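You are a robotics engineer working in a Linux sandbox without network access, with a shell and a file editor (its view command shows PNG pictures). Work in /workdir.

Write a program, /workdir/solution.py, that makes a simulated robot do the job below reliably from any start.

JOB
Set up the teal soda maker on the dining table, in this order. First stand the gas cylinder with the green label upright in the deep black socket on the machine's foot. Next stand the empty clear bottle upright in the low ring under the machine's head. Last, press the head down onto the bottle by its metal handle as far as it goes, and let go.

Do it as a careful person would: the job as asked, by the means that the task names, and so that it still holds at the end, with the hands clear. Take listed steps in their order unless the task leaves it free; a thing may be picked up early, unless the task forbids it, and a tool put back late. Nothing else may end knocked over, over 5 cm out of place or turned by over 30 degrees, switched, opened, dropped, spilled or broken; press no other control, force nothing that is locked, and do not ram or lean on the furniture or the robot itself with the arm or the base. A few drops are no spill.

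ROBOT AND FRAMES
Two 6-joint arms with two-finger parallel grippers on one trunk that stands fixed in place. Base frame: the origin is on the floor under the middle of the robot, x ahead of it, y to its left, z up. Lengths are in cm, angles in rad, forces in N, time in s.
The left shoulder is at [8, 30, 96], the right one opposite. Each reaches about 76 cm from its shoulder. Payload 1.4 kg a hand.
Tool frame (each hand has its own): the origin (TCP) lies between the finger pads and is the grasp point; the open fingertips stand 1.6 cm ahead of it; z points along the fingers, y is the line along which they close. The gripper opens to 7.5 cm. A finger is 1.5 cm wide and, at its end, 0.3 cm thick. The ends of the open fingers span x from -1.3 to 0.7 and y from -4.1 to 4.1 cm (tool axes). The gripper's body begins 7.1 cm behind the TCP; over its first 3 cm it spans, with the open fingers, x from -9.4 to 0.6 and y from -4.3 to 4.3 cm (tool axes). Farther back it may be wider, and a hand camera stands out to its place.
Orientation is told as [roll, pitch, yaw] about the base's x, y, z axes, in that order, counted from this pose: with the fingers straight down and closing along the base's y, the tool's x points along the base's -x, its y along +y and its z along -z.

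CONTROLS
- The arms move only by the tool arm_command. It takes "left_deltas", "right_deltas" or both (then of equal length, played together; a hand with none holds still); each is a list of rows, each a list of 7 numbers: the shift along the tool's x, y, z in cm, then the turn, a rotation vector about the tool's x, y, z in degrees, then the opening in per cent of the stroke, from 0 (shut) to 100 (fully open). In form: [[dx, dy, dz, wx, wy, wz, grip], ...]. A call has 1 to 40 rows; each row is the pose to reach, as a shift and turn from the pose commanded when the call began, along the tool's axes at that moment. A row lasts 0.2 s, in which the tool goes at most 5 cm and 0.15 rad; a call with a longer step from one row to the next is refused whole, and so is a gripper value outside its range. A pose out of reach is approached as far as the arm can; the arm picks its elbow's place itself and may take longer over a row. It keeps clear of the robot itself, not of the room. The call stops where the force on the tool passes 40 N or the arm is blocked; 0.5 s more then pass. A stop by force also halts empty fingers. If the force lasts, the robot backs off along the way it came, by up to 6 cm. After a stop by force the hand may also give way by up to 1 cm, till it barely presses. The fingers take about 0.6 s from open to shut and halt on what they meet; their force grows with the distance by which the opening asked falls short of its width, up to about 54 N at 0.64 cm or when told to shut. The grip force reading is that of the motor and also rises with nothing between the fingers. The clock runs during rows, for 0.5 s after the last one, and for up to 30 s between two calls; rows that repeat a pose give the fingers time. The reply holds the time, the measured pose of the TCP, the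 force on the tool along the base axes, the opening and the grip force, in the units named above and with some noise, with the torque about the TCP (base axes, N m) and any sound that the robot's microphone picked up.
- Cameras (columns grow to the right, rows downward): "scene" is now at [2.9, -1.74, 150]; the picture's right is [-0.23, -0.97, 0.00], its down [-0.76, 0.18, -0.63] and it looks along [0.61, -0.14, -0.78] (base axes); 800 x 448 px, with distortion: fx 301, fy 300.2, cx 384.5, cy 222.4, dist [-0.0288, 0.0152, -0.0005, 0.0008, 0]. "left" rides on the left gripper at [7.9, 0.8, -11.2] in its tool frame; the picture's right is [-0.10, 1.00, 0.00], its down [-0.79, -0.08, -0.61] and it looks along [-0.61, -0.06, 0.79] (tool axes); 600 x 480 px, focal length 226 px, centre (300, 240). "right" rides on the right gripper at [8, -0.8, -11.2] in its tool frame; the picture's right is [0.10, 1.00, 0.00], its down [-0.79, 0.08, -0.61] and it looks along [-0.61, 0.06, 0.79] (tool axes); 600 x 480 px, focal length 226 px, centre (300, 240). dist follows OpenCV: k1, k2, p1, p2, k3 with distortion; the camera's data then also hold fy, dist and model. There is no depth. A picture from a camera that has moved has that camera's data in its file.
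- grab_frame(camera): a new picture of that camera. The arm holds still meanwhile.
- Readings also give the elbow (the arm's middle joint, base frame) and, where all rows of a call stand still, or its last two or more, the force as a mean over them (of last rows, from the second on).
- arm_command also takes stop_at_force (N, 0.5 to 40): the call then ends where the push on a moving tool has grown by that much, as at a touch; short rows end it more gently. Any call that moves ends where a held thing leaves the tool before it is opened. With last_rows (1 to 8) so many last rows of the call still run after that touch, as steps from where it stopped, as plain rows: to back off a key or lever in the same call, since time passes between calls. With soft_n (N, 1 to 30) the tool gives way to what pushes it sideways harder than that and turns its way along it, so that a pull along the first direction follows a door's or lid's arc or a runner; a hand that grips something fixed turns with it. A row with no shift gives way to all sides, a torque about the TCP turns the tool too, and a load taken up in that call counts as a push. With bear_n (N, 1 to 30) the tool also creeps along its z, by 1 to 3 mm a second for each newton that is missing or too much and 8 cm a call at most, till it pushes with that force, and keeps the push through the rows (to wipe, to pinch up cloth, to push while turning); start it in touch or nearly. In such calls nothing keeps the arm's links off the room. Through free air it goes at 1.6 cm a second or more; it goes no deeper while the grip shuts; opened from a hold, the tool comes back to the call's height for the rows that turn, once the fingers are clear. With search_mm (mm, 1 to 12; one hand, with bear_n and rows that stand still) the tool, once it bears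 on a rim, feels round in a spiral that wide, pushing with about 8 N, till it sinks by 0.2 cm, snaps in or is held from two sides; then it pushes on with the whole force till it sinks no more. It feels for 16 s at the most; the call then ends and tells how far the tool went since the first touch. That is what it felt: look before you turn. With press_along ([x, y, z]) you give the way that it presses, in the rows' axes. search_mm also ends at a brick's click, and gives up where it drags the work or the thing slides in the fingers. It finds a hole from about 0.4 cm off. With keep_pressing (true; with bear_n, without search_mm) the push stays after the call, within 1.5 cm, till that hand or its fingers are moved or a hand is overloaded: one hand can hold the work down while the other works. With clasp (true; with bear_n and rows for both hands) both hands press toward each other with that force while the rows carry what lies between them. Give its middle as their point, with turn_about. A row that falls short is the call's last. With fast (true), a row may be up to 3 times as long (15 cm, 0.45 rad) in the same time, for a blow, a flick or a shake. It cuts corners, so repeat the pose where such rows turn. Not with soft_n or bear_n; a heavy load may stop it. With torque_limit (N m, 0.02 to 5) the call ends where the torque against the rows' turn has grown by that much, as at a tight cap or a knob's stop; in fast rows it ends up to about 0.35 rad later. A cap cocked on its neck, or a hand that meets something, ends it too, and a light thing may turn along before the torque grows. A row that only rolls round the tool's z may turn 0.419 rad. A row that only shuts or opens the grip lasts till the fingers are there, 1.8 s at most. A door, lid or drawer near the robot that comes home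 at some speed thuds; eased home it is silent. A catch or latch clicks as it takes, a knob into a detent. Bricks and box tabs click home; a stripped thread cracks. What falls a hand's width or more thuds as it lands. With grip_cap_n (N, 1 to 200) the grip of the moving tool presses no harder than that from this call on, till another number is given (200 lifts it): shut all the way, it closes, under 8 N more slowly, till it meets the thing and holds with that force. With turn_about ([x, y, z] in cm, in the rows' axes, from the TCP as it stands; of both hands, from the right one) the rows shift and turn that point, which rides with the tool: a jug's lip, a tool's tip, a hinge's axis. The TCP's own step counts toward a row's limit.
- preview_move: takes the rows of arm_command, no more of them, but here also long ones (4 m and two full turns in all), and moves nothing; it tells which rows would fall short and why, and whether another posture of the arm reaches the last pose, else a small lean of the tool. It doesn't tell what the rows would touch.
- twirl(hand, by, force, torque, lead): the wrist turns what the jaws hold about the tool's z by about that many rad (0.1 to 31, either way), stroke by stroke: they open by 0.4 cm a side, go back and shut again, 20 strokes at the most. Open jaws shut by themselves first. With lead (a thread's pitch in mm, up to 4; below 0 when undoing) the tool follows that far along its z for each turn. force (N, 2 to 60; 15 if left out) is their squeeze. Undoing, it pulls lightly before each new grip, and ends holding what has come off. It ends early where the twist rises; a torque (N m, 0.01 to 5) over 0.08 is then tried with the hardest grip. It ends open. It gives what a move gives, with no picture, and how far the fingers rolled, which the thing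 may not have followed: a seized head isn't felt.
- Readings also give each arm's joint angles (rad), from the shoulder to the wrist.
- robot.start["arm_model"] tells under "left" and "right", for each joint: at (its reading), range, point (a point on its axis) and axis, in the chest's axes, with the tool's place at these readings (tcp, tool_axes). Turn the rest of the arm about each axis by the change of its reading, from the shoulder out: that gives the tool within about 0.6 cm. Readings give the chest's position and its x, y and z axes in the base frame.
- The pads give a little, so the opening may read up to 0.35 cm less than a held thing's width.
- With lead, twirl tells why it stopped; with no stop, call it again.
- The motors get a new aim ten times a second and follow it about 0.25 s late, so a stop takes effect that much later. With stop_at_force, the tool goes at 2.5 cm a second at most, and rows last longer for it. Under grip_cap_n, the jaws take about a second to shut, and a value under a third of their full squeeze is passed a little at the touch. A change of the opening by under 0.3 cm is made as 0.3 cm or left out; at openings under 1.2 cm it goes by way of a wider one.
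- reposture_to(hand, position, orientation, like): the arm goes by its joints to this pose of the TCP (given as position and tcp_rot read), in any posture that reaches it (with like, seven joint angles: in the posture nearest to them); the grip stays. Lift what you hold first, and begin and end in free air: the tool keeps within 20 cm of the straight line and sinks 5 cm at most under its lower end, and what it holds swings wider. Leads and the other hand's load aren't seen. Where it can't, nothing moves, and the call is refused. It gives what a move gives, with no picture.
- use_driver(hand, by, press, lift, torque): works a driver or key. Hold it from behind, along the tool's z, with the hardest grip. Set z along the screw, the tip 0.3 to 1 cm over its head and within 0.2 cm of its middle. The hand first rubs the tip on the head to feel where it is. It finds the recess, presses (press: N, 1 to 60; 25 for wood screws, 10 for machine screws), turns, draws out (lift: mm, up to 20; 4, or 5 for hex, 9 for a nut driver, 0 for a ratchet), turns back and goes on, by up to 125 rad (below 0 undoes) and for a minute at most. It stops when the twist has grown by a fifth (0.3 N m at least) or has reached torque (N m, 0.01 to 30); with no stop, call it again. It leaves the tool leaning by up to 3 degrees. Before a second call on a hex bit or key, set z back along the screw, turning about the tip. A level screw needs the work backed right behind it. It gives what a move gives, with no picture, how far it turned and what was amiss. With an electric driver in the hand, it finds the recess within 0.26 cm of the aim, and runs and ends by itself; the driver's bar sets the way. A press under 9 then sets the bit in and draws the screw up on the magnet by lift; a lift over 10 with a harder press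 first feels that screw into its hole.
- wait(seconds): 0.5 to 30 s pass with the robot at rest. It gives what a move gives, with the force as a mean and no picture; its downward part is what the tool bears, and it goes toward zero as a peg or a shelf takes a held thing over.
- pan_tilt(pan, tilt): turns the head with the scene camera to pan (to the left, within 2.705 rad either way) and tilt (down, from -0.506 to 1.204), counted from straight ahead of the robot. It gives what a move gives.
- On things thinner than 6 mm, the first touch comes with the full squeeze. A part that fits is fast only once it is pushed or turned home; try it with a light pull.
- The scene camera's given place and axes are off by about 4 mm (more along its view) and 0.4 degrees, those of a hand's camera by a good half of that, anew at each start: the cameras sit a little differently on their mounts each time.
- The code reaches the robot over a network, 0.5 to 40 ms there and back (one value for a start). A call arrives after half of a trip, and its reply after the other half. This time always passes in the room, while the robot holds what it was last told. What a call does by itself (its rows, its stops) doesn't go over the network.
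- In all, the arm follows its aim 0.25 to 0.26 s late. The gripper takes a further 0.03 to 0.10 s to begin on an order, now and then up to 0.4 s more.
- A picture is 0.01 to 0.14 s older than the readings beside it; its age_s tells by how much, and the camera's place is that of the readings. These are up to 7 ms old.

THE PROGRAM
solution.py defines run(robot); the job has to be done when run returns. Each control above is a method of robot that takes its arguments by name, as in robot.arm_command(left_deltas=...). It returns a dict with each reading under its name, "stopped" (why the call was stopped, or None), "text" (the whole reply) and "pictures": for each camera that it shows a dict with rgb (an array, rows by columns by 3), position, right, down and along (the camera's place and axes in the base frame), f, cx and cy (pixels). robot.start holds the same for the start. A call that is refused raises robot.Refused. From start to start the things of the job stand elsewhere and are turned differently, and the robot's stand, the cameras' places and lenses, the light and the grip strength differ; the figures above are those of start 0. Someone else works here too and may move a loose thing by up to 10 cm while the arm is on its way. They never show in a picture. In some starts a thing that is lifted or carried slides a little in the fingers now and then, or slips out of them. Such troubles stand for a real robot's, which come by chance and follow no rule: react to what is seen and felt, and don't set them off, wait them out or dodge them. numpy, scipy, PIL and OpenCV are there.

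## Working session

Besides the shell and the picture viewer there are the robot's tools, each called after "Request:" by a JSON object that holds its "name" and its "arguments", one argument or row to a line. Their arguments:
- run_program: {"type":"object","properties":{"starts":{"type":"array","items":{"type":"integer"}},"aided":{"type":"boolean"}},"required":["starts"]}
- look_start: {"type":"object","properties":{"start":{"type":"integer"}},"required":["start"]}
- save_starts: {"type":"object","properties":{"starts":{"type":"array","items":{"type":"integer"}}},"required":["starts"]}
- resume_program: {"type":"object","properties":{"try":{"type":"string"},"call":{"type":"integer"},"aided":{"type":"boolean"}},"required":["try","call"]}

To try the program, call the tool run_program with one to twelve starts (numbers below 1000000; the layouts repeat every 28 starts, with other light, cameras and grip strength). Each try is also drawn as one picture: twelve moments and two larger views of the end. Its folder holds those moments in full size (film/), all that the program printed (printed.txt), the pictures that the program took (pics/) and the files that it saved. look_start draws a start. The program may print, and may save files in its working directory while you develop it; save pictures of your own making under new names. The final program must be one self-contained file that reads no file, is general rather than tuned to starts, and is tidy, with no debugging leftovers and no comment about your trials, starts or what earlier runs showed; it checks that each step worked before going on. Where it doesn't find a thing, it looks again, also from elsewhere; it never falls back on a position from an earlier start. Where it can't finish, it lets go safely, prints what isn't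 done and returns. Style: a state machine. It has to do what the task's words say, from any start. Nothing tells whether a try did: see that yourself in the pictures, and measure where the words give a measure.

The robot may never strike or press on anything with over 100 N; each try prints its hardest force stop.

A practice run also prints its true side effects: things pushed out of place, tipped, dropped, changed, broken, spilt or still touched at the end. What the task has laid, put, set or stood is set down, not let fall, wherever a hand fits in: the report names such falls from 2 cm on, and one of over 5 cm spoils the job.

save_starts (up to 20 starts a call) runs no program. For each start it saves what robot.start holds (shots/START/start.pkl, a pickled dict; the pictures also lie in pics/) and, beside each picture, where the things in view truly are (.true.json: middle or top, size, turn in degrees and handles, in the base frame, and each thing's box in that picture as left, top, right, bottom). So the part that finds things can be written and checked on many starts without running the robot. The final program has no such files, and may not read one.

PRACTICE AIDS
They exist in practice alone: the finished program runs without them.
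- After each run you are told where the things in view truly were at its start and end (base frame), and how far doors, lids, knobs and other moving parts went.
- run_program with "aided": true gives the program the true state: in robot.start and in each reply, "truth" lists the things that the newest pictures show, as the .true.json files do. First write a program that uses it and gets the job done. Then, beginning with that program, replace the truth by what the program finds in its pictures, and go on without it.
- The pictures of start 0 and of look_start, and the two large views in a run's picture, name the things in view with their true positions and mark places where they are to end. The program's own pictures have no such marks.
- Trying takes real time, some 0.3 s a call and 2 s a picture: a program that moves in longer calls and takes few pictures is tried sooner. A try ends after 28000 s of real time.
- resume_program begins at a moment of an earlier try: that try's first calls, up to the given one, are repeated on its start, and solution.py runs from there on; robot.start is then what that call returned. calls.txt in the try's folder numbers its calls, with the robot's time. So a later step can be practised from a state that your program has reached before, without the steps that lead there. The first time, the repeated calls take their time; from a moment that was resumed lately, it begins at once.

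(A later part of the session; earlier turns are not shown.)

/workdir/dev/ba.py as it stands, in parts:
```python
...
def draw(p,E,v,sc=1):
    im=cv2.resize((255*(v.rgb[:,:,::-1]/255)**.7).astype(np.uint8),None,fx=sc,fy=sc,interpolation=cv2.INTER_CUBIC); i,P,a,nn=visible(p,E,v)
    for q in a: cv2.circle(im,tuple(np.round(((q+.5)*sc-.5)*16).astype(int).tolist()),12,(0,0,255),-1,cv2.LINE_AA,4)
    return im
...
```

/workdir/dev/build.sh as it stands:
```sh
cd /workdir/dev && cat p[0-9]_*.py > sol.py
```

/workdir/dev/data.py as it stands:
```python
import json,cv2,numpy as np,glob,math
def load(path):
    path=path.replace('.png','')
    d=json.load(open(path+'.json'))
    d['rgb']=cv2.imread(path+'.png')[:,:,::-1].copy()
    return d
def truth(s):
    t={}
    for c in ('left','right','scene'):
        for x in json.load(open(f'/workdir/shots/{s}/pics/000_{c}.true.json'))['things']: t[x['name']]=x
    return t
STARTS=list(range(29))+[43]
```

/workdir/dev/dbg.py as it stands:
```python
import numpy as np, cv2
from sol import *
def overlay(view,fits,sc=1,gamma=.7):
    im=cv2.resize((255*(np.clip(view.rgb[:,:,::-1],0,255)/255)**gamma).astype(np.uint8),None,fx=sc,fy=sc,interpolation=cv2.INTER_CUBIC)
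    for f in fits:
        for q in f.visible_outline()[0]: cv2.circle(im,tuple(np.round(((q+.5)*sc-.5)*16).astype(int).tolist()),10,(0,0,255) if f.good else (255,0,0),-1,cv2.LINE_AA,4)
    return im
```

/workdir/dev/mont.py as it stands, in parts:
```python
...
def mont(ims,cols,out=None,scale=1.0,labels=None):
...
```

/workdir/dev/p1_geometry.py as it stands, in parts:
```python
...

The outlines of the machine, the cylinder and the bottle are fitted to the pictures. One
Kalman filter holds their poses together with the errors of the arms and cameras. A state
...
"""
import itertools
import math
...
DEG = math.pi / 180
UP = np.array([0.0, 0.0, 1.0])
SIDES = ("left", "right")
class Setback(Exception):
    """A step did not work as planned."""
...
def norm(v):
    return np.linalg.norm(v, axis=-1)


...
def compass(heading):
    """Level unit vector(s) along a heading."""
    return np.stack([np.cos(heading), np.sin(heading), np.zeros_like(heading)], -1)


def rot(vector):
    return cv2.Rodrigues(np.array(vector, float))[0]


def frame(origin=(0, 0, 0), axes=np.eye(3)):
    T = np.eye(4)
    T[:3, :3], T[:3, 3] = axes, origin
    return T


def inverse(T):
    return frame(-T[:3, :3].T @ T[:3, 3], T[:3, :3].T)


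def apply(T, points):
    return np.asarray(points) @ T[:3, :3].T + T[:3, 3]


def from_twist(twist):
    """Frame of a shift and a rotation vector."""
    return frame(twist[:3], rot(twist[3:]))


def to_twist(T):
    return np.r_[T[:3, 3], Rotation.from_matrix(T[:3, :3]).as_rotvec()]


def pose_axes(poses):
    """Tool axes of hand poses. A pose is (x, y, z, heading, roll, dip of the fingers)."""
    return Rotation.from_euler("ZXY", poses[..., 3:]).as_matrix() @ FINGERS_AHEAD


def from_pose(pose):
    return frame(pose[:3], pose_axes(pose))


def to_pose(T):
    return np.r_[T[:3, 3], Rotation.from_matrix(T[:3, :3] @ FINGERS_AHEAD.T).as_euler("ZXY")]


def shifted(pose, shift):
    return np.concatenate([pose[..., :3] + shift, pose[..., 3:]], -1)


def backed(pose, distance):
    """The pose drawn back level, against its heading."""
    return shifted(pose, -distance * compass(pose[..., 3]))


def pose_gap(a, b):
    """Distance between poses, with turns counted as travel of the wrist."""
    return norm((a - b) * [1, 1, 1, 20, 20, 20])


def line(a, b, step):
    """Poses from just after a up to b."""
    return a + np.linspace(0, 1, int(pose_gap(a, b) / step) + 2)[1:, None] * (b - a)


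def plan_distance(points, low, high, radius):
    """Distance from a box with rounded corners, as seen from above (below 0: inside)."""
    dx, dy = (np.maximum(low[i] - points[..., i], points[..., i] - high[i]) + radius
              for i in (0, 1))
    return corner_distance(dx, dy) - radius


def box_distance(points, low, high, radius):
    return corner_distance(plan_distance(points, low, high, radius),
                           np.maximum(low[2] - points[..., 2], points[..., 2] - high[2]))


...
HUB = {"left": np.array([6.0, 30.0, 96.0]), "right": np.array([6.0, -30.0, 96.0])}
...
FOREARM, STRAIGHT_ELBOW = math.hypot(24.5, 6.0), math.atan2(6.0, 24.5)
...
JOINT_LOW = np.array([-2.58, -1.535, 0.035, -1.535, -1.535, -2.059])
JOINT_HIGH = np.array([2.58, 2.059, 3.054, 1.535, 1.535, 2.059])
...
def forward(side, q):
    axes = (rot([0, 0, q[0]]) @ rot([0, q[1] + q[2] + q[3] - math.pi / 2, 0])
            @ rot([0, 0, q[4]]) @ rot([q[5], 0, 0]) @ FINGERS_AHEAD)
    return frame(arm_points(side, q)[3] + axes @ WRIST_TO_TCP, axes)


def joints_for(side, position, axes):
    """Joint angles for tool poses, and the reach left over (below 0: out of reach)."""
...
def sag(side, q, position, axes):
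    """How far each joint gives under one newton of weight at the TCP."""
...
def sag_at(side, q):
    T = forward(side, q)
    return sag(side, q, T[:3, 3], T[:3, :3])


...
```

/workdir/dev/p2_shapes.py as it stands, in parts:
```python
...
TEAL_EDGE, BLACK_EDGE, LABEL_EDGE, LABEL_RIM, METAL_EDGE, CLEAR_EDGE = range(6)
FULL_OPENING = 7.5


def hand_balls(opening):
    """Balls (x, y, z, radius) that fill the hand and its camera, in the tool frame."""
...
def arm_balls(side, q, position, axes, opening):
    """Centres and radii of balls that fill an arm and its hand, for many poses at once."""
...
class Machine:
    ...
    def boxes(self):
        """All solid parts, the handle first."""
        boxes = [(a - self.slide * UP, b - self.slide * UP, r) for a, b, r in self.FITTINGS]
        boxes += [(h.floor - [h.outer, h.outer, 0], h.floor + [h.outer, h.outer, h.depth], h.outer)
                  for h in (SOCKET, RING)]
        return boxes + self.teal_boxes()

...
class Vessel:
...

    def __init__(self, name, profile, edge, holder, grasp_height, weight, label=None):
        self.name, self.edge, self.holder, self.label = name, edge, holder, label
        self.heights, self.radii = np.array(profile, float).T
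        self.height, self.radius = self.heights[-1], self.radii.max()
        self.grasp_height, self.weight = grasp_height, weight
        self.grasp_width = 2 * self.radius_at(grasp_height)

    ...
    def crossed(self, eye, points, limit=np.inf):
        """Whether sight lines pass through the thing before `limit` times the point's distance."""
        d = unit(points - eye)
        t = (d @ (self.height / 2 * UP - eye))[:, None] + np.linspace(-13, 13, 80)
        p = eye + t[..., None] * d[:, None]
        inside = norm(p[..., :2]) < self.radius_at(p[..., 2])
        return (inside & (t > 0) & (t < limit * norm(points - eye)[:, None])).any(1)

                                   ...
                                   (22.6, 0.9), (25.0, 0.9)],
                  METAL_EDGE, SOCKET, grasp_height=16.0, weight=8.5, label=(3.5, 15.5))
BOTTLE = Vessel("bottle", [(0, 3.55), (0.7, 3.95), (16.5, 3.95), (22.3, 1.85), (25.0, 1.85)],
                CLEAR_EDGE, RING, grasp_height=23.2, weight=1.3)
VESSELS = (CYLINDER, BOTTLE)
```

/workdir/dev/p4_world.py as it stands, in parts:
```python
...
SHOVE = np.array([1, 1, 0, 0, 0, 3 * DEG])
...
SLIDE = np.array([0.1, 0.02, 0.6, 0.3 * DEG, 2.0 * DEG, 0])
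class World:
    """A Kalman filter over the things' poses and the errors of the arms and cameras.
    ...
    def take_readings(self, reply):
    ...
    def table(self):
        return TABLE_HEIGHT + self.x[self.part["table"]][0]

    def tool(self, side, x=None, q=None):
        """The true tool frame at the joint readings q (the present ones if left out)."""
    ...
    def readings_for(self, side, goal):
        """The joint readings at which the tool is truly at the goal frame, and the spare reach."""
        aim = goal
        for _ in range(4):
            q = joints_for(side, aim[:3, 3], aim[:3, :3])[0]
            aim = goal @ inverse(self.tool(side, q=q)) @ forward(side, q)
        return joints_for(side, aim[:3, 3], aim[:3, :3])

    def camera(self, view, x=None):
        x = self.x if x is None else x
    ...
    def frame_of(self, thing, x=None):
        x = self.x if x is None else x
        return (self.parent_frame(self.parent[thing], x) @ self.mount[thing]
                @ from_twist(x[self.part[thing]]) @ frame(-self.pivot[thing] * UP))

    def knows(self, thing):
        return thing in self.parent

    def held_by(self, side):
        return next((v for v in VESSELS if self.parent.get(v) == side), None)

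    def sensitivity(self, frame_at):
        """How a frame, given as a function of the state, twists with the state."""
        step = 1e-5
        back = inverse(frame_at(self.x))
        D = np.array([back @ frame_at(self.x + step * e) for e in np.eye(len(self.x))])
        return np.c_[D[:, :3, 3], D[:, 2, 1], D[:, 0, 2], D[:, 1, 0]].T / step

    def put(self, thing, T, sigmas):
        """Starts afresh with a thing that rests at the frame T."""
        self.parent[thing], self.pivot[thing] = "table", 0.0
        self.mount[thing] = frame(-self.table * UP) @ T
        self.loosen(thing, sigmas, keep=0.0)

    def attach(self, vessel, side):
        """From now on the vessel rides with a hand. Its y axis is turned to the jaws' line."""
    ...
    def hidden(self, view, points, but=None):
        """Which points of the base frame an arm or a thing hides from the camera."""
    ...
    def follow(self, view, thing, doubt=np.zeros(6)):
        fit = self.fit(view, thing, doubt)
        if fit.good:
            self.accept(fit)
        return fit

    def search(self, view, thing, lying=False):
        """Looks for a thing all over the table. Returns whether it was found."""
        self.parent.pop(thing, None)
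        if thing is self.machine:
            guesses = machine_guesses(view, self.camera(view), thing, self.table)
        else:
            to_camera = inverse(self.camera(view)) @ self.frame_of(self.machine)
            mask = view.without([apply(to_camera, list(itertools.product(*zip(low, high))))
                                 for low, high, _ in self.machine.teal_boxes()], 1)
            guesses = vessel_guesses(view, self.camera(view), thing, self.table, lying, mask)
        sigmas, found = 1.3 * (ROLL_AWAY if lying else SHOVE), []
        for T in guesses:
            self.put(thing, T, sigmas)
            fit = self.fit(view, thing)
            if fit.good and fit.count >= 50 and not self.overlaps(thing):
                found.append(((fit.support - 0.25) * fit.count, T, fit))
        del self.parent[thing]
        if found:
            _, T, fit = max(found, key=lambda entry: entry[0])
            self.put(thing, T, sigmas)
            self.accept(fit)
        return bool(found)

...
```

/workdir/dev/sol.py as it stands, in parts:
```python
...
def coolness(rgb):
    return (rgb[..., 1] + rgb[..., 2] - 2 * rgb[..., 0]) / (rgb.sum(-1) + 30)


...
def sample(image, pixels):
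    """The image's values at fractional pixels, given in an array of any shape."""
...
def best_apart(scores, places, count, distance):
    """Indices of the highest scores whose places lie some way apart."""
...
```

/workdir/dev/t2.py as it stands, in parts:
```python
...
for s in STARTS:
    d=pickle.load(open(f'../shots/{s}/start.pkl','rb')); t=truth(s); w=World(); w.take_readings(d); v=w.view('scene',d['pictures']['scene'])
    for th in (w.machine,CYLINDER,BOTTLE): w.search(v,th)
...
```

View /tmp/m.png

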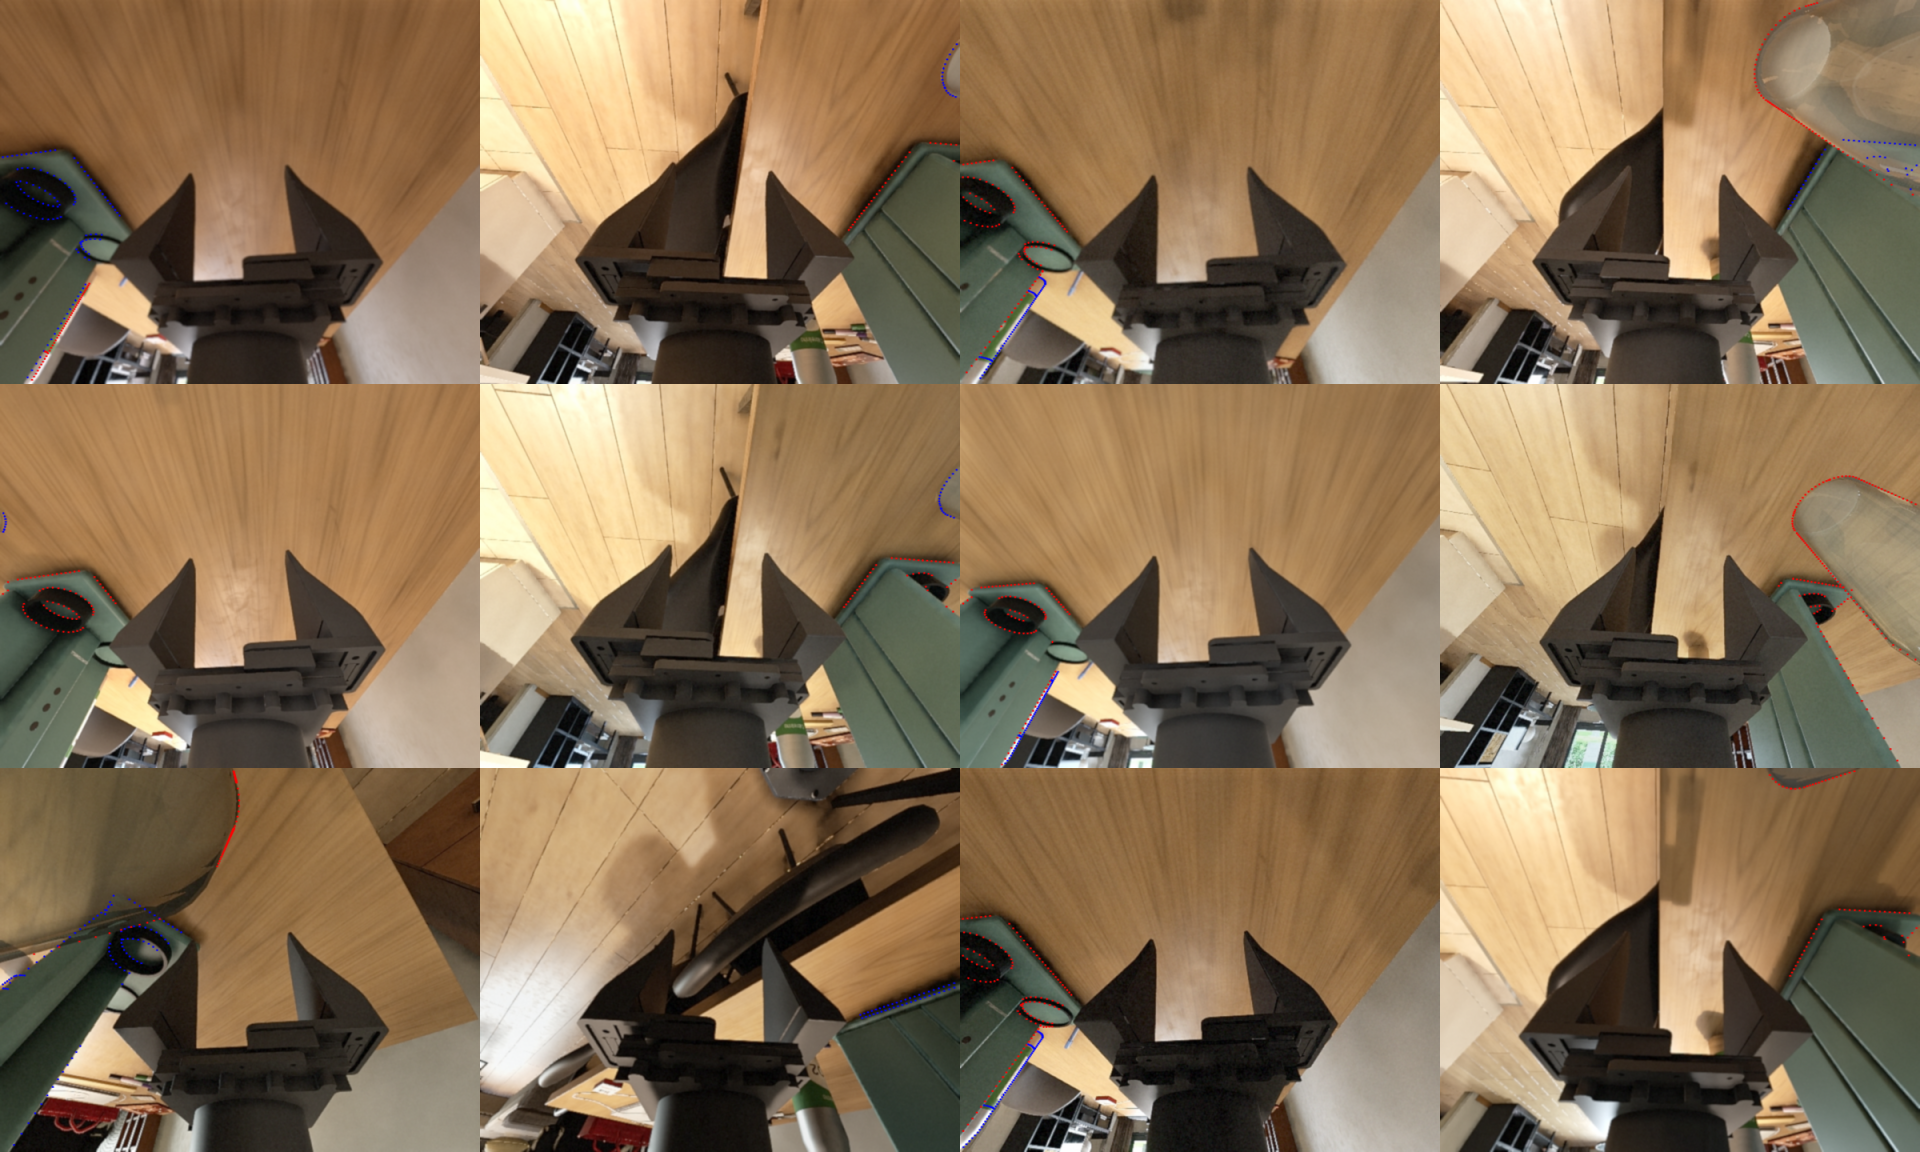

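```bash
cd /workdir/dev && cat > p5_plan.py <<'E'
# ------------------------------------------------------------------ planning

CARRY_HEIGHT = 2.0
CLUTTER_HEIGHT = 10.0
WORK_AREA = ((-60.0, -26.0), (32.0, 45.0), 0.0)
PLATFORM = ((-10.0, -43.0, 0.0), (11.5, 43.0, 89.5), 0.0)
MAST = ((-10.0, -8.0, 0.0), (7.0, 8.0, 160.0), 0.0)
HAND_BALLS = len(hand_balls(0))
DIPS = np.array([-8, 0, 8, 15, 22]) * DEG

Errand = collections.namedtuple("Errand", "side vessel dip target holder")


class Room:
    """What one arm has to keep clear of: things at given frames, the table and the robot.

    `held` is a vessel with its frame in the hand. It is taken to be upright.
    """

    def __init__(self, world, side, frames, opening=FULL_OPENING, held=None, other_arm=True,
                 handle=True):
        self.side, self.opening, self.held, self.table = side, opening, held, world.table
        self.to_machine = inverse(world.frame_of(world.machine))
        self.boxes = world.machine.boxes()[not handle:]
        self.vessels = [(vessel, inverse(T)) for vessel, T in frames.items()]
        self.other = world.balls(other_side(side)) if other_arm else None
        self.zero, self.base = world.x[world.part[side, "zero"]], world.x[world.part[side, "base"]]
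        self.comfort = 2.5 + 2 * world.doubt_of(side)

    def freedom(self, position, axes, load):
        """The angle that is left to the nearest joint limit or to a straight elbow."""
        q, spare = joints_for(self.side, position - self.base[:3], axes)
        both = np.stack([q, q - load * sag(self.side, q, position, axes)]) - self.zero
        left = np.minimum(both - JOINT_LOW, JOINT_HIGH - both).min((0, -1))
        bend = both[..., 2].min(0) - STRAIGHT_ELBOW - 3 * DEG
        return np.where(spare > 0, np.minimum(left, bend / 2), spare - 0.1)

    def clearances(self, poses, load=0.0):
        """Gaps of several kinds for each pose, scaled so that 0 is a touch and 1 is ample."""
        position, axes = poses[:, :3], pose_axes(poses)
        q = joints_for(self.side, position, axes)[0]
        centres, radii = arm_balls(self.side, q, position, axes, self.opening)
        local = apply(self.to_machine, centres)
        machine = np.min([box_distance(local, *box) for box in self.boxes], 0) - radii
        clutter = np.maximum(centres[..., 2] - self.table - CLUTTER_HEIGHT,
                             -plan_distance(local, *WORK_AREA))
        hand = centres[:, :HAND_BALLS + 2]
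        gaps = [machine[:, :14] * 1.5, machine[:, 14:],
                np.minimum(centres[..., 2] - self.table, clutter) - radii,
                np.minimum(box_distance(centres, *PLATFORM), box_distance(centres, *MAST)) - radii,
                norm((hand - HUB[self.side])[..., :2]) - 7 - radii[:HAND_BALLS + 2]]
        gaps += [vessel.distance(apply(back, centres)) - radii for vessel, back in self.vessels]
        if self.other:
            apart = norm(centres[:, ::2, None] - self.other[0][::2]) - self.other[1][::2]
            gaps.append((apart.min(2) - radii[::2]) / 2.5)
        if self.held:
            gaps += self.held_gaps(position, axes)
        return np.stack([gap.min(1) / self.comfort for gap in gaps]
                        + [self.freedom(position, axes, load) / (4 * DEG)], 1)

    def held_gaps(self, position, axes):
        vessel, in_hand = self.held
        base = (position + axes @ in_hand[:3, 3])[:, None]
        local = apply(self.to_machine, base)
        beside = [np.where((local[..., 2] < high[2]) & (local[..., 2] + vessel.height > low[2]),
                           plan_distance(local, low, high, radius), np.inf)
                  for low, high, radius in self.boxes]
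        gaps = [np.min(beside, 0)] + [other.distance(apply(back, base + 3 * UP))
                                      for other, back in self.vessels]
        return [gap - vessel.radius for gap in gaps]

    def risk(self, poses, load=0.0):
        """A cost that grows as the gaps shrink. It is infinite for impossible poses."""
        risk = np.full(len(poses), np.inf)
        reached = self.freedom(poses[:, :3], pose_axes(poses), load) > 0
        if reached.any():
            gaps = self.clearances(poses[reached], load)
            risk[reached] = np.where(gaps.min(1) > 0,
                                     (1 / np.clip(gaps, 1e-6, 2) - 0.5).sum(1), np.inf)
        return risk

    def best_grips(self, points, dip, load, step=2.5 * DEG):
        """For each point, the risk and the pose of the best way to hold a vessel there."""
        swings = np.arange(-100 * DEG, 101 * DEG, step)
        swing, short = (a.ravel() for a in np.meshgrid(swings, [0.0, 0.7]))
        reach = points - HUB[self.side]
        poses = np.zeros((len(points), len(swing), 6))
        poses[..., :3], poses[..., 5] = points[:, None], dip
        poses[..., 3] = np.arctan2(reach[:, 1], reach[:, 0])[:, None] + swing
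        flat = backed(poses, short[:, None]).reshape(-1, 6)
        risk = self.risk(flat, load)
        for distance in (3.5, 7.0):
            able = np.isfinite(risk)
            if able.any():
                risk[able] += 0.5 * self.risk(backed(flat[able], distance))
        risk = risk.reshape(len(points), -1) + 2 * short + swing ** 2
        best = np.arange(len(points)), risk.argmin(1)
        return risk[best], flat.reshape(poses.shape)[best]

    def route(self, start, goal, rng, load=0.0):
        """Corner poses of a way that keeps clear, or None. Near its ends it may be as tight
        as they are."""
        ends = np.array([start, goal])
        at_ends = self.clearances(ends, load)
        roam = [18, 18, 0, 0.9, 0, 0] if self.held else [20, 20, 20, 0.9, 0, 0.5]
        low, high = ends.min(0) - np.multiply(roam, [1, 1, 0, 1, 1, 0.3]), ends.max(0) + roam
        for share in (1.0, 0.6, 0.3):
            def free(a, b):
                poses = line(a, b, 1.2)
                growth = share * np.maximum(pose_gap(poses, ends[:, None]) - 3, 0) / 18
                needed = (at_ends[:, None] - 0.04 / share + growth[..., None]).min(0)
                return (self.clearances(poses, load) >= np.minimum(needed, share)).all()

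            corners = connect(start, goal, free, lambda: rng.uniform(low, high))
            if corners:
                return shorten(corners, free, rng)
        return None


def connect(start, goal, free, draw):
    """Grows two random trees until they see each other."""
    if free(start, goal):
        return [start, goal]
    trees = [[start]], [[goal]]

    def nearest(tree, pose):
        return tree[pose_gap(np.array([branch[-1] for branch in tree]), pose).argmin()]

    for turn in range(1500):
        target = draw()
        branch = nearest(trees[turn % 2], target)
        tip = line(branch[-1], target, (3, 7, 14)[turn % 3])[0]
        if free(branch[-1], tip):
            trees[turn % 2].append(branch + [tip])
            facing = nearest(trees[1 - turn % 2], tip)
            if free(tip, facing[-1]):
                return (branch + [tip] + facing[::-1])[::-1 if turn % 2 else 1]
    return None


def shorten(corners, free, rng):
    for attempt in range(120):
        if len(corners) < 3:
            break
        i, j = np.sort(rng.choice(len(corners) - 1, 2, replace=False))
        cut = [] if attempt % 2 else [corners[k] + rng.random() * (corners[k + 1] - corners[k])
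                                      for k in (i, j)]
        if free(*(cut or (corners[i], corners[j + 1]))):
            corners = corners[:i + 1] + cut + corners[j + 1:]
    return corners


def along(corners, step):
    """Evenly spaced poses along corner poses, without the first."""
    corners = np.array(corners)
    marks = np.r_[0, np.cumsum(pose_gap(corners[1:], corners[:-1]) + 1e-6)]
    wanted = np.linspace(0, marks[-1], int(marks[-1] / step) + 2)[1:]
    return np.stack([np.interp(wanted, marks, column) for column in corners.T], 1)


def other_side(side):
    return SIDES[side == SIDES[0]]


class Planner:
    """Chooses which hand takes which vessel where."""

    def __init__(self, world, spots):
        self.world, self.spots = world, spots
        self.machine = world.frame_of(world.machine)

    def grips(self, side, vessel, bases, frames):
        """Risks and poses of holding the vessel at these places, for each dip of the hand."""
        room = Room(self.world, side, frames, vessel.loose, other_arm=False)
        step = (2.5 if len(bases) == 1 else 20) * DEG
        risks, poses = zip(*(room.best_grips(bases + vessel.grasp_height * UP, dip, vessel.weight,
                                             step) for dip in DIPS))
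        return np.array(risks) + 6 * (DIPS[:, None] - 12 * DEG) ** 2, np.array(poses)

    def chains(self, vessel, base, frames):
        """Ways to bring a vessel to its holder, best first: lists of (errand, pick, place)."""
        floor = apply(self.machine, vessel.holder.floor)
        picks = {s: self.grips(s, vessel, base[None], frames) for s in SIDES}
        drops = {s: self.grips(s, vessel, floor[None], frames) for s in SIDES}
        relays = {s: self.grips(s, vessel, self.spots, frames) for s in SIDES}
        detour = (self.crowding(vessel, frames) + 4
                  + (norm(self.spots - base) + 2 * norm(self.spots - floor)) / 30)
        ways = []

        def leg(side, starts, i, ends, j, target, holder):
            k = (starts[0][:, i] + ends[0][:, j]).argmin()
            return Errand(side, vessel, DIPS[k], target, holder), starts[1][k, i], ends[1][k, j]

        for last in SIDES:
            ways.append(((picks[last][0] + drops[last][0]).min(),
                         [leg(last, picks[last], 0, drops[last], 0, floor, vessel.holder)]))
            for first in SIDES:
                risk = ((picks[first][0] + relays[first][0]).min(0) + detour
                        + (relays[last][0] + drops[last][0]).min(0))
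                ways += [(risk[i],
                          [leg(first, picks[first], 0, relays[first], i, self.spots[i], None),
                           leg(last, relays[last], i, drops[last], 0, floor, vessel.holder)])
                         for i in best_apart(-risk, self.spots, 3, 8.0)]
        return [legs for risk, legs in sorted(ways, key=lambda way: way[0]) if np.isfinite(risk)]

    def crowding(self, vessel, frames):
        """A cost of setting the vessel down at each spot, from what stands near it."""
        things = {self.world.machine: self.machine, **frames}
        gap = np.min([thing.distance(apply(inverse(T), self.spots + 2 * UP))
                      for thing, T in things.items()], 0) - vessel.radius
        return np.where(gap > 3, 8 / np.clip(gap, 1, 8), np.inf)

    def sweep(self, legs, frames):
        """Balls that fill the room which these legs need, or None if one has no way."""
        balls = []
        for errand, pick, place in legs:
            side, vessel = errand.side, errand.vessel
            in_hand = inverse(from_pose(pick)) @ frame(pick[:3] - vessel.grasp_height * UP)
            height = errand.target[2] + lift_for(errand) + vessel.grasp_height
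            room = Room(self.world, side, frames, vessel.grasp_width, (vessel, in_hand), False)
            corners = room.route(*(shifted(p, (height - p[2]) * UP) for p in (pick, place)),
                                 self.world.rng, vessel.weight)
            if corners is None:
                return None
            poses = along([backed(pick, 8), *corners, backed(place, 8)], 3.0)
            position, axes = poses[:, :3], pose_axes(poses)
            centres, radii = arm_balls(side, joints_for(side, position, axes)[0], position, axes,
                                       FULL_OPENING)
            balls.append(np.c_[centres.reshape(-1, 3), np.tile(radii, len(poses))])
            balls.append(np.c_[position - 10 * UP, np.full(len(poses), vessel.radius)])
        return np.concatenate(balls)

    def workable(self, vessel, frames):
        """The first errand of the best way that can be gone, and the room which that way needs."""
        base = self.world.stand_of(vessel)
        for legs in self.chains(vessel, base, frames)[:5]:
            balls = self.sweep(legs, frames)
            if balls is not None:
                return legs[0][0], balls
        raise Setback(f"no way was found to bring the {vessel.name} to its place")

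    def next_errand(self, vessel):
        """The next errand towards the vessel's holder. It may be to move the other one aside."""
        frames = self.world.standing(but=vessel)
        loose = [other for other in frames if not self.world.seated(other)]
        if not loose:
            return self.workable(vessel, frames)[0]
        errand, balls = self.workable(vessel, {})
        other, base = loose[0], self.world.stand_of(loose[0])
        gaps = np.array([(other.distance(balls[:, :3] - spot) - balls[:, 3]).min()
                         for spot in (base, *self.spots)])
        if gaps[0] > 5:
            return errand
        return self.aside(other, gaps[1:]) or self.workable(vessel, frames)[0]

    def aside(self, vessel, gaps):
        """An errand that takes the vessel to a spot with a wide gap to the work, or None."""
        frames, base = self.world.standing(but=vessel), self.world.stand_of(vessel)
        floor = apply(self.machine, vessel.holder.floor)
        cost = (self.crowding(vessel, frames) + np.where(gaps > 3, 20 / np.clip(gaps, 1, 9), np.inf)
                + (norm(self.spots - base) + norm(self.spots - floor)) / 40)
        ways = []
        for side in SIDES:
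            picks, puts, drops = (self.grips(side, vessel, bases, frames)
                                  for bases in (base[None], self.spots, floor[None]))
            there = picks[0] + puts[0]
            risk = there.min(0) + cost + np.minimum((puts[0] + drops[0]).min(0), 60)
            for i in best_apart(-risk, self.spots, 3, 8.0):
                k = there[:, i].argmin()
                ways.append((risk[i], (Errand(side, vessel, DIPS[k], self.spots[i], None),
                                       picks[1][k, 0], puts[1][k, i])))
        return next((leg[0] for risk, leg in sorted(ways, key=lambda way: way[0])
                     if np.isfinite(risk) and self.sweep([leg], frames) is not None), None)


def bare_spots(world, view):
    """Places near the machine, less those where the picture shows something else than table."""
    machine, camera = world.frame_of(world.machine), world.camera(view)
    local = np.array(list(itertools.product(np.arange(-29, 20, 3.0), np.arange(-19, 33, 3.0), [0])))
    spots = apply(machine, local[world.machine.distance(local + UP) > 5])
    patch = np.concatenate([r * compass(np.arange(0, 6.28, 0.8 / r)) for r in (1, 2.2, 3.4, 4.6)])
    points = (spots[:, None] + patch).reshape(-1, 3)
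    pixels = view.pixels(apply(inverse(camera), points))
    seen = (sample(view.usable, pixels) > 0.99) & ~world.hidden(view, points, margin=2.0)
    colour = coolness(sample(view.rgb, pixels))
    odd = seen & (colour > 0.3 * np.median(colour[seen] if seen.any() else 0))
    return spots[odd.reshape(len(spots), -1).mean(1) < 0.08]


E
cat > p6_arm.py <<'E'
# -------------------------------------------------------------------- motion

class Arm:
    """Moves one soft arm to true poses.

    The command lies beyond the wanted joint angles by what the joints give under the weight
    that the hand bears, and by a trim that is learnt from the readings.
    """

    def __init__(self, robot, world, side):
        self.robot, self.world, self.side = robot, world, side
        self.opening, self.squeeze, self.bearing = FULL_OPENING, 200, 0.0
        self.anchor()

    def anchor(self):
        """Takes the arm's present place as the wanted one."""
        self.wanted, self.trim = self.world.joints[self.side], np.zeros(6)
        self.command = self.aim(self.wanted, self.bearing, self.trim)

    @property
    def pose(self):
        """The true pose that the hand is told to hold."""
        return to_pose(self.world.tool(self.side, q=self.wanted))

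    def aim(self, q, bearing, trim):
        q = np.clip(q - bearing * sag_at(self.side, q) + trim, JOINT_LOW, JOINT_HIGH)
        q[2] = max(q[2], STRAIGHT_ELBOW + DEG)
        return forward(self.side, q)

    def play(self, poses, bearing=None, trim=None, opening=None):
        """Goes through poses, one per row, easing over to a new bearing, trim and opening."""
        def eased(old, new):
            return np.linspace(old, old if new is None else new, len(poses) + 1)[1:]

        joints = [self.world.readings_for(self.side, from_pose(pose)) for pose in poses]
        steps = list(zip(joints, eased(self.bearing, bearing), eased(self.trim, trim)))
        rows, last = [], self.command
        for step, width in zip(steps, eased(self.opening, opening)):
            twist = to_twist(inverse(last) @ self.aim(*step))
            parts = int(max(norm(twist[:3]) / 4.5, norm(twist[3:]) / 0.13)) + 1
            rows += [(last @ from_twist(twist * (k + 1) / parts), width) for k in range(parts)]
            last = rows[-1][0]
        (self.wanted, self.bearing, self.trim), self.opening = steps[-1], rows[-1][1]
        self.world.load[self.side] = self.bearing
        for first in range(0, len(rows), 20):
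            self.send(rows[first:first + 20])

    def send(self, rows):
        back, deltas = inverse(self.command), []
        for T, width in rows:
            twist = to_twist(back @ T)
            deltas.append(np.r_[twist[:3], twist[3:] / DEG,
                                np.clip(100 * width / FULL_OPENING, 0, 100)].tolist())
        reply = self.robot.arm_command(**{self.side + "_deltas": deltas}, grip_cap_n=self.squeeze)
        self.command = rows[-1][0]
        self.world.take_readings(reply)
        vessel = self.world.held_by(self.side)
        lost = vessel and self.world.opening[self.side] < vessel.grasp_width - 1.0
        if lost:
            self.world.forget(vessel)
            self.bearing = self.world.load[self.side] = 0.0
        if lost or reply["stopped"]:
            self.anchor()
            raise Setback(f"the {vessel.name} left the {self.side} hand" if lost
                          else f"the {self.side} arm was stopped: {reply['stopped']}")

    def lag(self):
        return self.wanted - self.world.joints[self.side]

    def trimmed(self, gain=1.0):
        return np.clip(self.trim + gain * self.lag(), -10 * DEG, 10 * DEG)

    def travel(self, corners, speed=3.0):
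        """Goes along corner poses without a halt, at `speed` cm per row."""
        poses = along(corners, 0.2)
        shares = np.linspace(0, 1, int(len(poses) * 0.26 / speed) + 3)[1:]
        shares -= 0.1 * np.sin(2 * math.pi * shares)
        self.play(poses[np.round(shares * (len(poses) - 1)).astype(int)], trim=0.5 * self.trim)

    def step(self, goal, speed=1.0, **changes):
        """Goes straight to a pose near by and takes up the lag on the way."""
        self.play(line(self.pose, goal, speed), trim=self.trimmed(), **changes)

    def miss(self, goal, point=(0, 0, 0)):
        """How far a point that rides with the hand is from where the goal pose puts it."""
        return apply(self.world.tool(self.side), point) - apply(from_pose(goal), point)

    def settle(self, goal, within, point=(0, 0, 0)):
        """Steps to a pose until a point of the hand is there. Fails if it stays far off."""
        for _ in range(6):
            self.step(goal)
            if norm(self.miss(goal, point)) < within:
                return
        if norm(self.miss(goal, point)) > within + 1.0:
            raise Setback(f"the {self.side} hand does not get to its place")

    def stay(self, rows, **changes):
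        self.play([self.pose] * rows, **changes)


E
cat > p7_job.py <<'E'
# --------------------------------------------------------------------- the job

NUDGE = np.array([0.25, 0.25, 0.05, 0.1 * DEG, 0.1 * DEG, 0])
LET_GO = np.array([0.4, 0.4, 0.8, 1.5 * DEG, 1.5 * DEG, 0])
MOST_SETBACKS = 14
MOST_STEPS = 200


def lift_for(errand):
    return errand.holder.entry if errand.holder else CARRY_HEIGHT


def rest_pose(side):
    heading = (20 if side == "left" else -20) * DEG
    return np.r_[HUB[side] + 30 * compass(heading) + 10 * UP, heading, 0, 55 * DEG]


class Job:
    """The state machine. Each state is a method that returns the next state."""

    def __init__(self, robot):
        self.robot, self.world = robot, World()
        self.world.take_readings(robot.start)
        self.machine = self.world.machine
        self.arms = {side: Arm(robot, self.world, side) for side in SIDES}
        self.arm = self.arms["left"]
        self.errand = self.spots = None
        self.head_down = False

    def run(self):
        state, setbacks = self.begin, 0
        for _ in range(MOST_STEPS):
            try:
                state = state()
            except (Setback, self.robot.Refused) as trouble:
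                print(f"{state.__name__}: {trouble}")
                setbacks += 1
                state = self.recover if setbacks < MOST_SETBACKS else None
            if state is None:
                break
        self.wind_up()

    # ---- states

    def begin(self):
        """Finds the things in the first pictures and learns how the arms lie to them."""
        world, pictures = self.world, self.robot.start["pictures"]
        self.find_all(world.view("scene", pictures["scene"]))
        for side in SIDES:
            if side in pictures:
                view = world.view(side, pictures[side])
                for thing in list(world.parent):
                    world.follow(view, thing)
        return self.survey

    def survey(self):
        """Finds all things, looking from several places if need be."""
        world = self.world
        for view in self.viewpoints():
            if self.find_all(view):
                return self.choose
        missing = [t.name for t in (self.machine, *VESSELS) if not world.knows(t)]
        raise Setback("not found: " + ", ".join(missing))

    def choose(self):
        """Picks the first step of the job that is still to do."""
        for vessel in VESSELS:
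            if not self.world.seated(vessel):
                self.errand = Planner(self.world, self.spots).next_errand(vessel)
                self.arm = self.arms[self.errand.side]
                return self.approach
        return self.reach_handle

    def approach(self):
        """Brings the open hand before the vessel, and looks whether it still stands there."""
        self.rest(self.arms[other_side(self.arm.side)])
        self.arm.stay(1, opening=FULL_OPENING)
        self.go(self.arm, self.lookout(self.arm, self.grip_pose()))
        if not self.still_there(SHOVE * [1, 1, 0, 0, 0, 0]):
            return self.survey
        self.go(self.arm, backed(self.grip_pose(), 8))
        return self.grasp

    def grasp(self):
        """Puts the fingers round the vessel, shuts them and checks what they hold."""
        arm, vessel, world = self.arm, self.errand.vessel, self.world
        for distance, within in ((4.5, 0.3), (0, 0.2), (0, 0.2)):
            if not self.still_there(NUDGE):
                return self.recover
            arm.settle(backed(self.grip_pose(arm.pose[3]), distance), within)
        arm.squeeze = vessel.squeeze
        arm.stay(4, opening=vessel.grasp_width)
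        arm.stay(3, opening=0.0)
        if abs(world.opening[arm.side] - vessel.grasp_width) > 0.6:
            raise Setback(f"the fingers did not close on the {vessel.name}")
        world.attach(vessel, arm.side)
        return self.lift

    def lift(self):
        """Takes up the weight and raises the vessel to the height at which it travels."""
        arm, errand = self.arm, self.errand
        base = self.world.frame_of(errand.vessel)[:3, 3]
        rise = max(errand.target[2] + lift_for(errand) - base[2], 0.5)
        arm.stay(8, bearing=0.9 * errand.vessel.weight)
        goal = shifted(arm.pose, rise * UP)
        arm.play(line(arm.pose, goal, 0.7), bearing=errand.vessel.weight)
        arm.settle(goal, 0.4)
        self.check_hold()
        return self.carry

    def carry(self):
        """Carries the vessel over its target, in stages with a look after each."""
        arm, errand, world = self.arm, self.errand, self.world
        self.look("scene", dict.fromkeys(world.standing(), NUDGE))
        for _ in range(12):
            goal = self.placing_pose(lift_for(errand))
            held = errand.vessel, world.in_hand(errand.vessel)
            start = self.holding_pose(np.r_[apply(from_pose(arm.pose), held[1][:3, 3])[:2],
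                                            errand.target[2] + lift_for(errand)], arm.pose[3])
            room = Room(world, arm.side, world.standing(), world.opening[arm.side], held)
            corners = room.route(start, goal, world.rng, arm.bearing)
            if corners is None:
                raise Setback(f"no way was found to carry the {errand.vessel.name}")
            poses = along(corners, 0.8)
            to_go = norm(poses[:, :3] - goal[:3])
            tight = bool(errand.holder) and to_go[0] < 13
            count = len(poses) if to_go[0] < 13 else min(40, np.argmax(to_go < 11) + 1)
            arm.settle(start, 0.2 if tight else 0.6, held[1][:3, 3])
            for piece in np.array_split(poses[:count], count // (3 if tight else 10) + 1):
                arm.play(piece[::-1][::1 if tight else 2][::-1], trim=arm.trimmed(0.8))
            self.check_hold()
            if count == len(poses):
                return self.set_down
        raise Setback(f"the {errand.vessel.name} did not get to its place")

    def set_down(self):
        """Lowers the vessel until it stands, and checks that it is all the way down."""
        arm, errand, world = self.arm, self.errand, self.world
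        vessel, heading = errand.vessel, arm.pose[3]
        for attempt in range(7):
            aside = 0.4 * min(attempt, 1) * compass(2.4 * attempt)
            for _ in range(2 if errand.holder else 0):
                arm.settle(shifted(self.placing_pose(lift_for(errand), heading), aside), 0.12,
                           world.in_hand(vessel)[:3, 3])
                self.look("scene", {vessel: 0.1 * SLIDE})
            trim = arm.trim
            for height in np.linspace(lift_for(errand), 0, int(lift_for(errand) / 0.7) + 2):
                arm.step(shifted(self.placing_pose(height, heading), aside), 0.4)
            arm.stay(8, bearing=-1.0)
            self.check_hold()
            if not errand.holder or world.seated(vessel):
                return self.let_go
            arm.stay(8, bearing=vessel.weight, trim=trim)
            arm.play(line(arm.pose, shifted(arm.pose, lift_for(errand) * UP), 0.5))
            self.check_hold()
        raise Setback(f"the {vessel.name} does not go into its place")

    def let_go(self):
        """Opens the hand, draws it back and looks how the vessel stands."""
        arm, vessel, world = self.arm, self.errand.vessel, self.world
        arm.play([to_pose(world.tool(arm.side))] * 3, bearing=0.0, trim=0.3 * arm.trim)
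        world.put(vessel, frame(self.errand.target), LET_GO if self.errand.holder else SHOVE)
        arm.opening = world.opening[arm.side] - 0.6
        arm.stay(5, opening=vessel.loose)
        left = arm.pose
        for distance in (0, 2.5, 5, 8):
            arm.step(backed(left, distance))
        if self.errand.holder:
            self.go(arm, self.lookout(arm, left))
            if not self.look(arm.side, {vessel: NUDGE})[vessel].good:
                world.forget(vessel)
        else:
            self.rest(arm)
        return self.survey

    def reach_handle(self):
        """Brings shut fingers just over the handle."""
        world = self.world
        _, side, pose = min((self.press_pose(side) for side in SIDES), key=lambda way: way[0])
        if pose is None:
            raise Setback("no hand reaches the handle")
        arm = self.arm = self.arms[side]
        self.rest(self.arms[other_side(side)])
        arm.squeeze = 200
        arm.stay(1, opening=0.0)
        self.go(arm, shifted(pose, 2.5 * UP))
        self.look(side)
        arm.settle(shifted(pose, 1.2 * UP), 0.25)
        return self.press

    def press(self):
        """Pushes the handle down with a growing force until it stays where it is."""
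        arm, world = self.arm, self.world
        above = arm.pose
        top = apply(world.frame_of(self.machine), self.machine.HANDLE_TOP)[2] + FINGER_UNDERSIDE
        force = moving_force = deepest = 0.0
        for _ in range(60):
            depth = top - world.tool(arm.side)[2, 3]
            if depth > deepest + 0.4:
                deepest, moving_force = depth, force
            else:
                force += 2.0
            if force > MOST_PUSH or (force > moving_force + 12 and depth > 12):
                break
            goal = np.r_[above[:2], top - min(depth + 1.5, self.machine.STROKE + 1), above[3:]]
            arm.play(line(arm.pose, goal, 0.5).repeat(2, 0), bearing=-force)
        self.machine.slide = float(np.clip(depth, 0, self.machine.STROKE))
        arm.stay(8, bearing=0.0)
        arm.travel([arm.pose, np.r_[above[:2], top - depth + 3, above[3:]]], 1.0)
        return self.check_head

    def check_head(self):
        """Looks whether the head stayed down and both vessels still stand in their places."""
        self.rest(self.arm)
        self.head_down = True
        return None

    def recover(self):
        """Gets back to a known state after a setback."""
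        arm, world = self.arm, self.world
        if world.held_by(arm.side):
            return self.lift
        arm.stay(4, bearing=0.0, opening=FULL_OPENING)
        if world.knows(self.machine):
            self.rest(arm)
        return self.survey

    def wind_up(self):
        for vessel in VESSELS:
            if not self.world.seated(vessel):
                print(f"Not done: the {vessel.name} is not in its place.")
        print("Done." if self.head_down else "Not done: the head is not down.")

    # ---- looking

    def grab(self, camera):
        return self.world.view(camera, self.robot.grab_frame(camera=camera)["pictures"][camera])

    def look(self, camera, doubts=None):
        """Takes a picture and fits the machine and the given vessels to it."""
        view = self.grab(camera)
        doubts = {self.machine: 0.1 * NUDGE, **(doubts or {})}
        return {thing: self.world.follow(view, thing, doubt) for thing, doubt in doubts.items()}

    def find_all(self, view):
        """Confirms the things in one picture and searches it for the missing ones."""
        world = self.world
        for thing in (self.machine, *VESSELS):
            if world.knows(thing):
                fit = world.follow(view, thing, NUDGE)
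                if not fit.good and fit.count >= 80 and not world.seated(thing):
                    world.forget(thing)
            if not world.knows(thing) and not world.search(view, thing) and thing is self.machine:
                return False
        if self.spots is None:
            self.spots = bare_spots(world, view)
        return all(world.knows(vessel) for vessel in VESSELS)

    def viewpoints(self):
        """Pictures from more and more places."""
        world = self.world
        for turn, tilt in ((0, 0.9), (0.5, 1.0), (-0.5, 1.0), (0, 0.6)):
            x, y = world.frame_of(self.machine)[:2, 3] if world.knows(self.machine) else (1, 0)
            world.take_readings(self.robot.pan_tilt(pan=math.atan2(y, x) + turn, tilt=tilt))
            yield self.grab("scene")

    def still_there(self, doubt):
        """Looks with the hand's camera whether the errand's vessel stands where it did."""
        world, vessel = self.world, self.errand.vessel
        before = world.stand_of(vessel)
        if not self.look(self.arm.side, {vessel: doubt})[vessel].good:
            world.forget(vessel)
            return False
        return norm(world.stand_of(vessel) - before) < 2.5

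    def check_hold(self):
        """Looks how the vessel sits in the fingers."""
        self.look(self.arm.side, {self.errand.vessel: SLIDE})

    # ---- poses and ways

    def grip_pose(self, heading=None):
        """The pose in which the errand's hand takes its vessel."""
        world, (side, vessel, dip, _, _) = self.world, self.errand
        point = world.stand_of(vessel) + vessel.grasp_height * UP
        room = Room(world, side, world.standing(but=vessel), vessel.loose, other_arm=False)
        (risk,), (pose,) = room.best_grips(point[None], dip, vessel.weight)
        if not np.isfinite(risk):
            raise Setback(f"the {side} hand cannot take the {vessel.name} this way")
        return pose if heading is None else np.r_[pose[:3], heading, pose[4:]]

    def holding_pose(self, base, heading):
        """The pose that holds the vessel upright with its base at a point."""
        hand = inverse(self.world.in_hand(self.errand.vessel))
        return to_pose(frame(base, rot((heading - to_pose(hand)[3]) * UP)) @ hand)

    def placing_pose(self, height, heading=None):
        """The pose that holds the vessel at some height over its target."""
        world, (side, vessel, _, target, _) = self.world, self.errand
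        if heading is None:
            pose = self.holding_pose(target, self.arm.pose[3])
            room = Room(world, side, world.standing(), vessel.loose)
            (risk,), (pose,) = room.best_grips(np.r_[target[:2], pose[2]][None], pose[5],
                                               vessel.weight)
            if not np.isfinite(risk):
                raise Setback(f"the {vessel.name} cannot be set down from this grip")
            heading = pose[3]
        return self.holding_pose(target + height * UP, heading)

    def lookout(self, arm, grip):
        """A pose from which the hand's camera sees what the grip pose would hold."""
        ways = np.array(list(itertools.product((19, 16, 13, 10), (0, 6, 12),
                                               np.arange(-60, 61, 15) * DEG,
                                               np.array([25, 35, 50]) * DEG)))
        back, rise, turn, dip = ways.T
        poses = backed(np.c_[grip[:3] + rise[:, None] * UP, grip[3] + turn, 0 * dip, dip],
                       back[:, None])
        risk = (Room(self.world, arm.side, self.world.standing()).risk(poses) - back / 8
                + rise / 20 + turn ** 2 + 3 * (dip - 35 * DEG - rise / 40) ** 2)
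        if not np.isfinite(risk.min()):
            raise Setback(f"the {arm.side} hand has no room to look from")
        return poses[risk.argmin()]

    def press_pose(self, side):
        """The risk, the side and the best pose of shut fingers that lie on the handle."""
        world = self.world
        machine = world.frame_of(self.machine)
        ways = np.array(list(itertools.product((-2, 0, 2), np.arange(-170, -5, 5) * DEG,
                                               np.array([-15, -8, 0, 10]) * DEG)))
        place, turn, dip = ways.T
        points = self.machine.HANDLE_TOP + place[:, None] * [1, 0, 0] + FINGER_UNDERSIDE * UP
        poses = np.c_[apply(machine, points + 0.8 * compass(turn)),
                      turn + math.atan2(machine[1, 0], machine[0, 0]), 0 * dip, dip]
        risk, slide = 3 * np.cos(turn) ** 2 + 20 * dip ** 2 + 0.05 * place ** 2, self.machine.slide
        for self.machine.slide in (self.machine.STROKE, self.machine.STROKE / 2, slide):
            room = Room(world, side, world.standing(), 0.0, other_arm=False, handle=False)
            risk += room.risk(shifted(poses, (2.5 - 1.2 * self.machine.slide) * UP)) / 3
        best = shifted(poses[risk.argmin()], -slide * UP)
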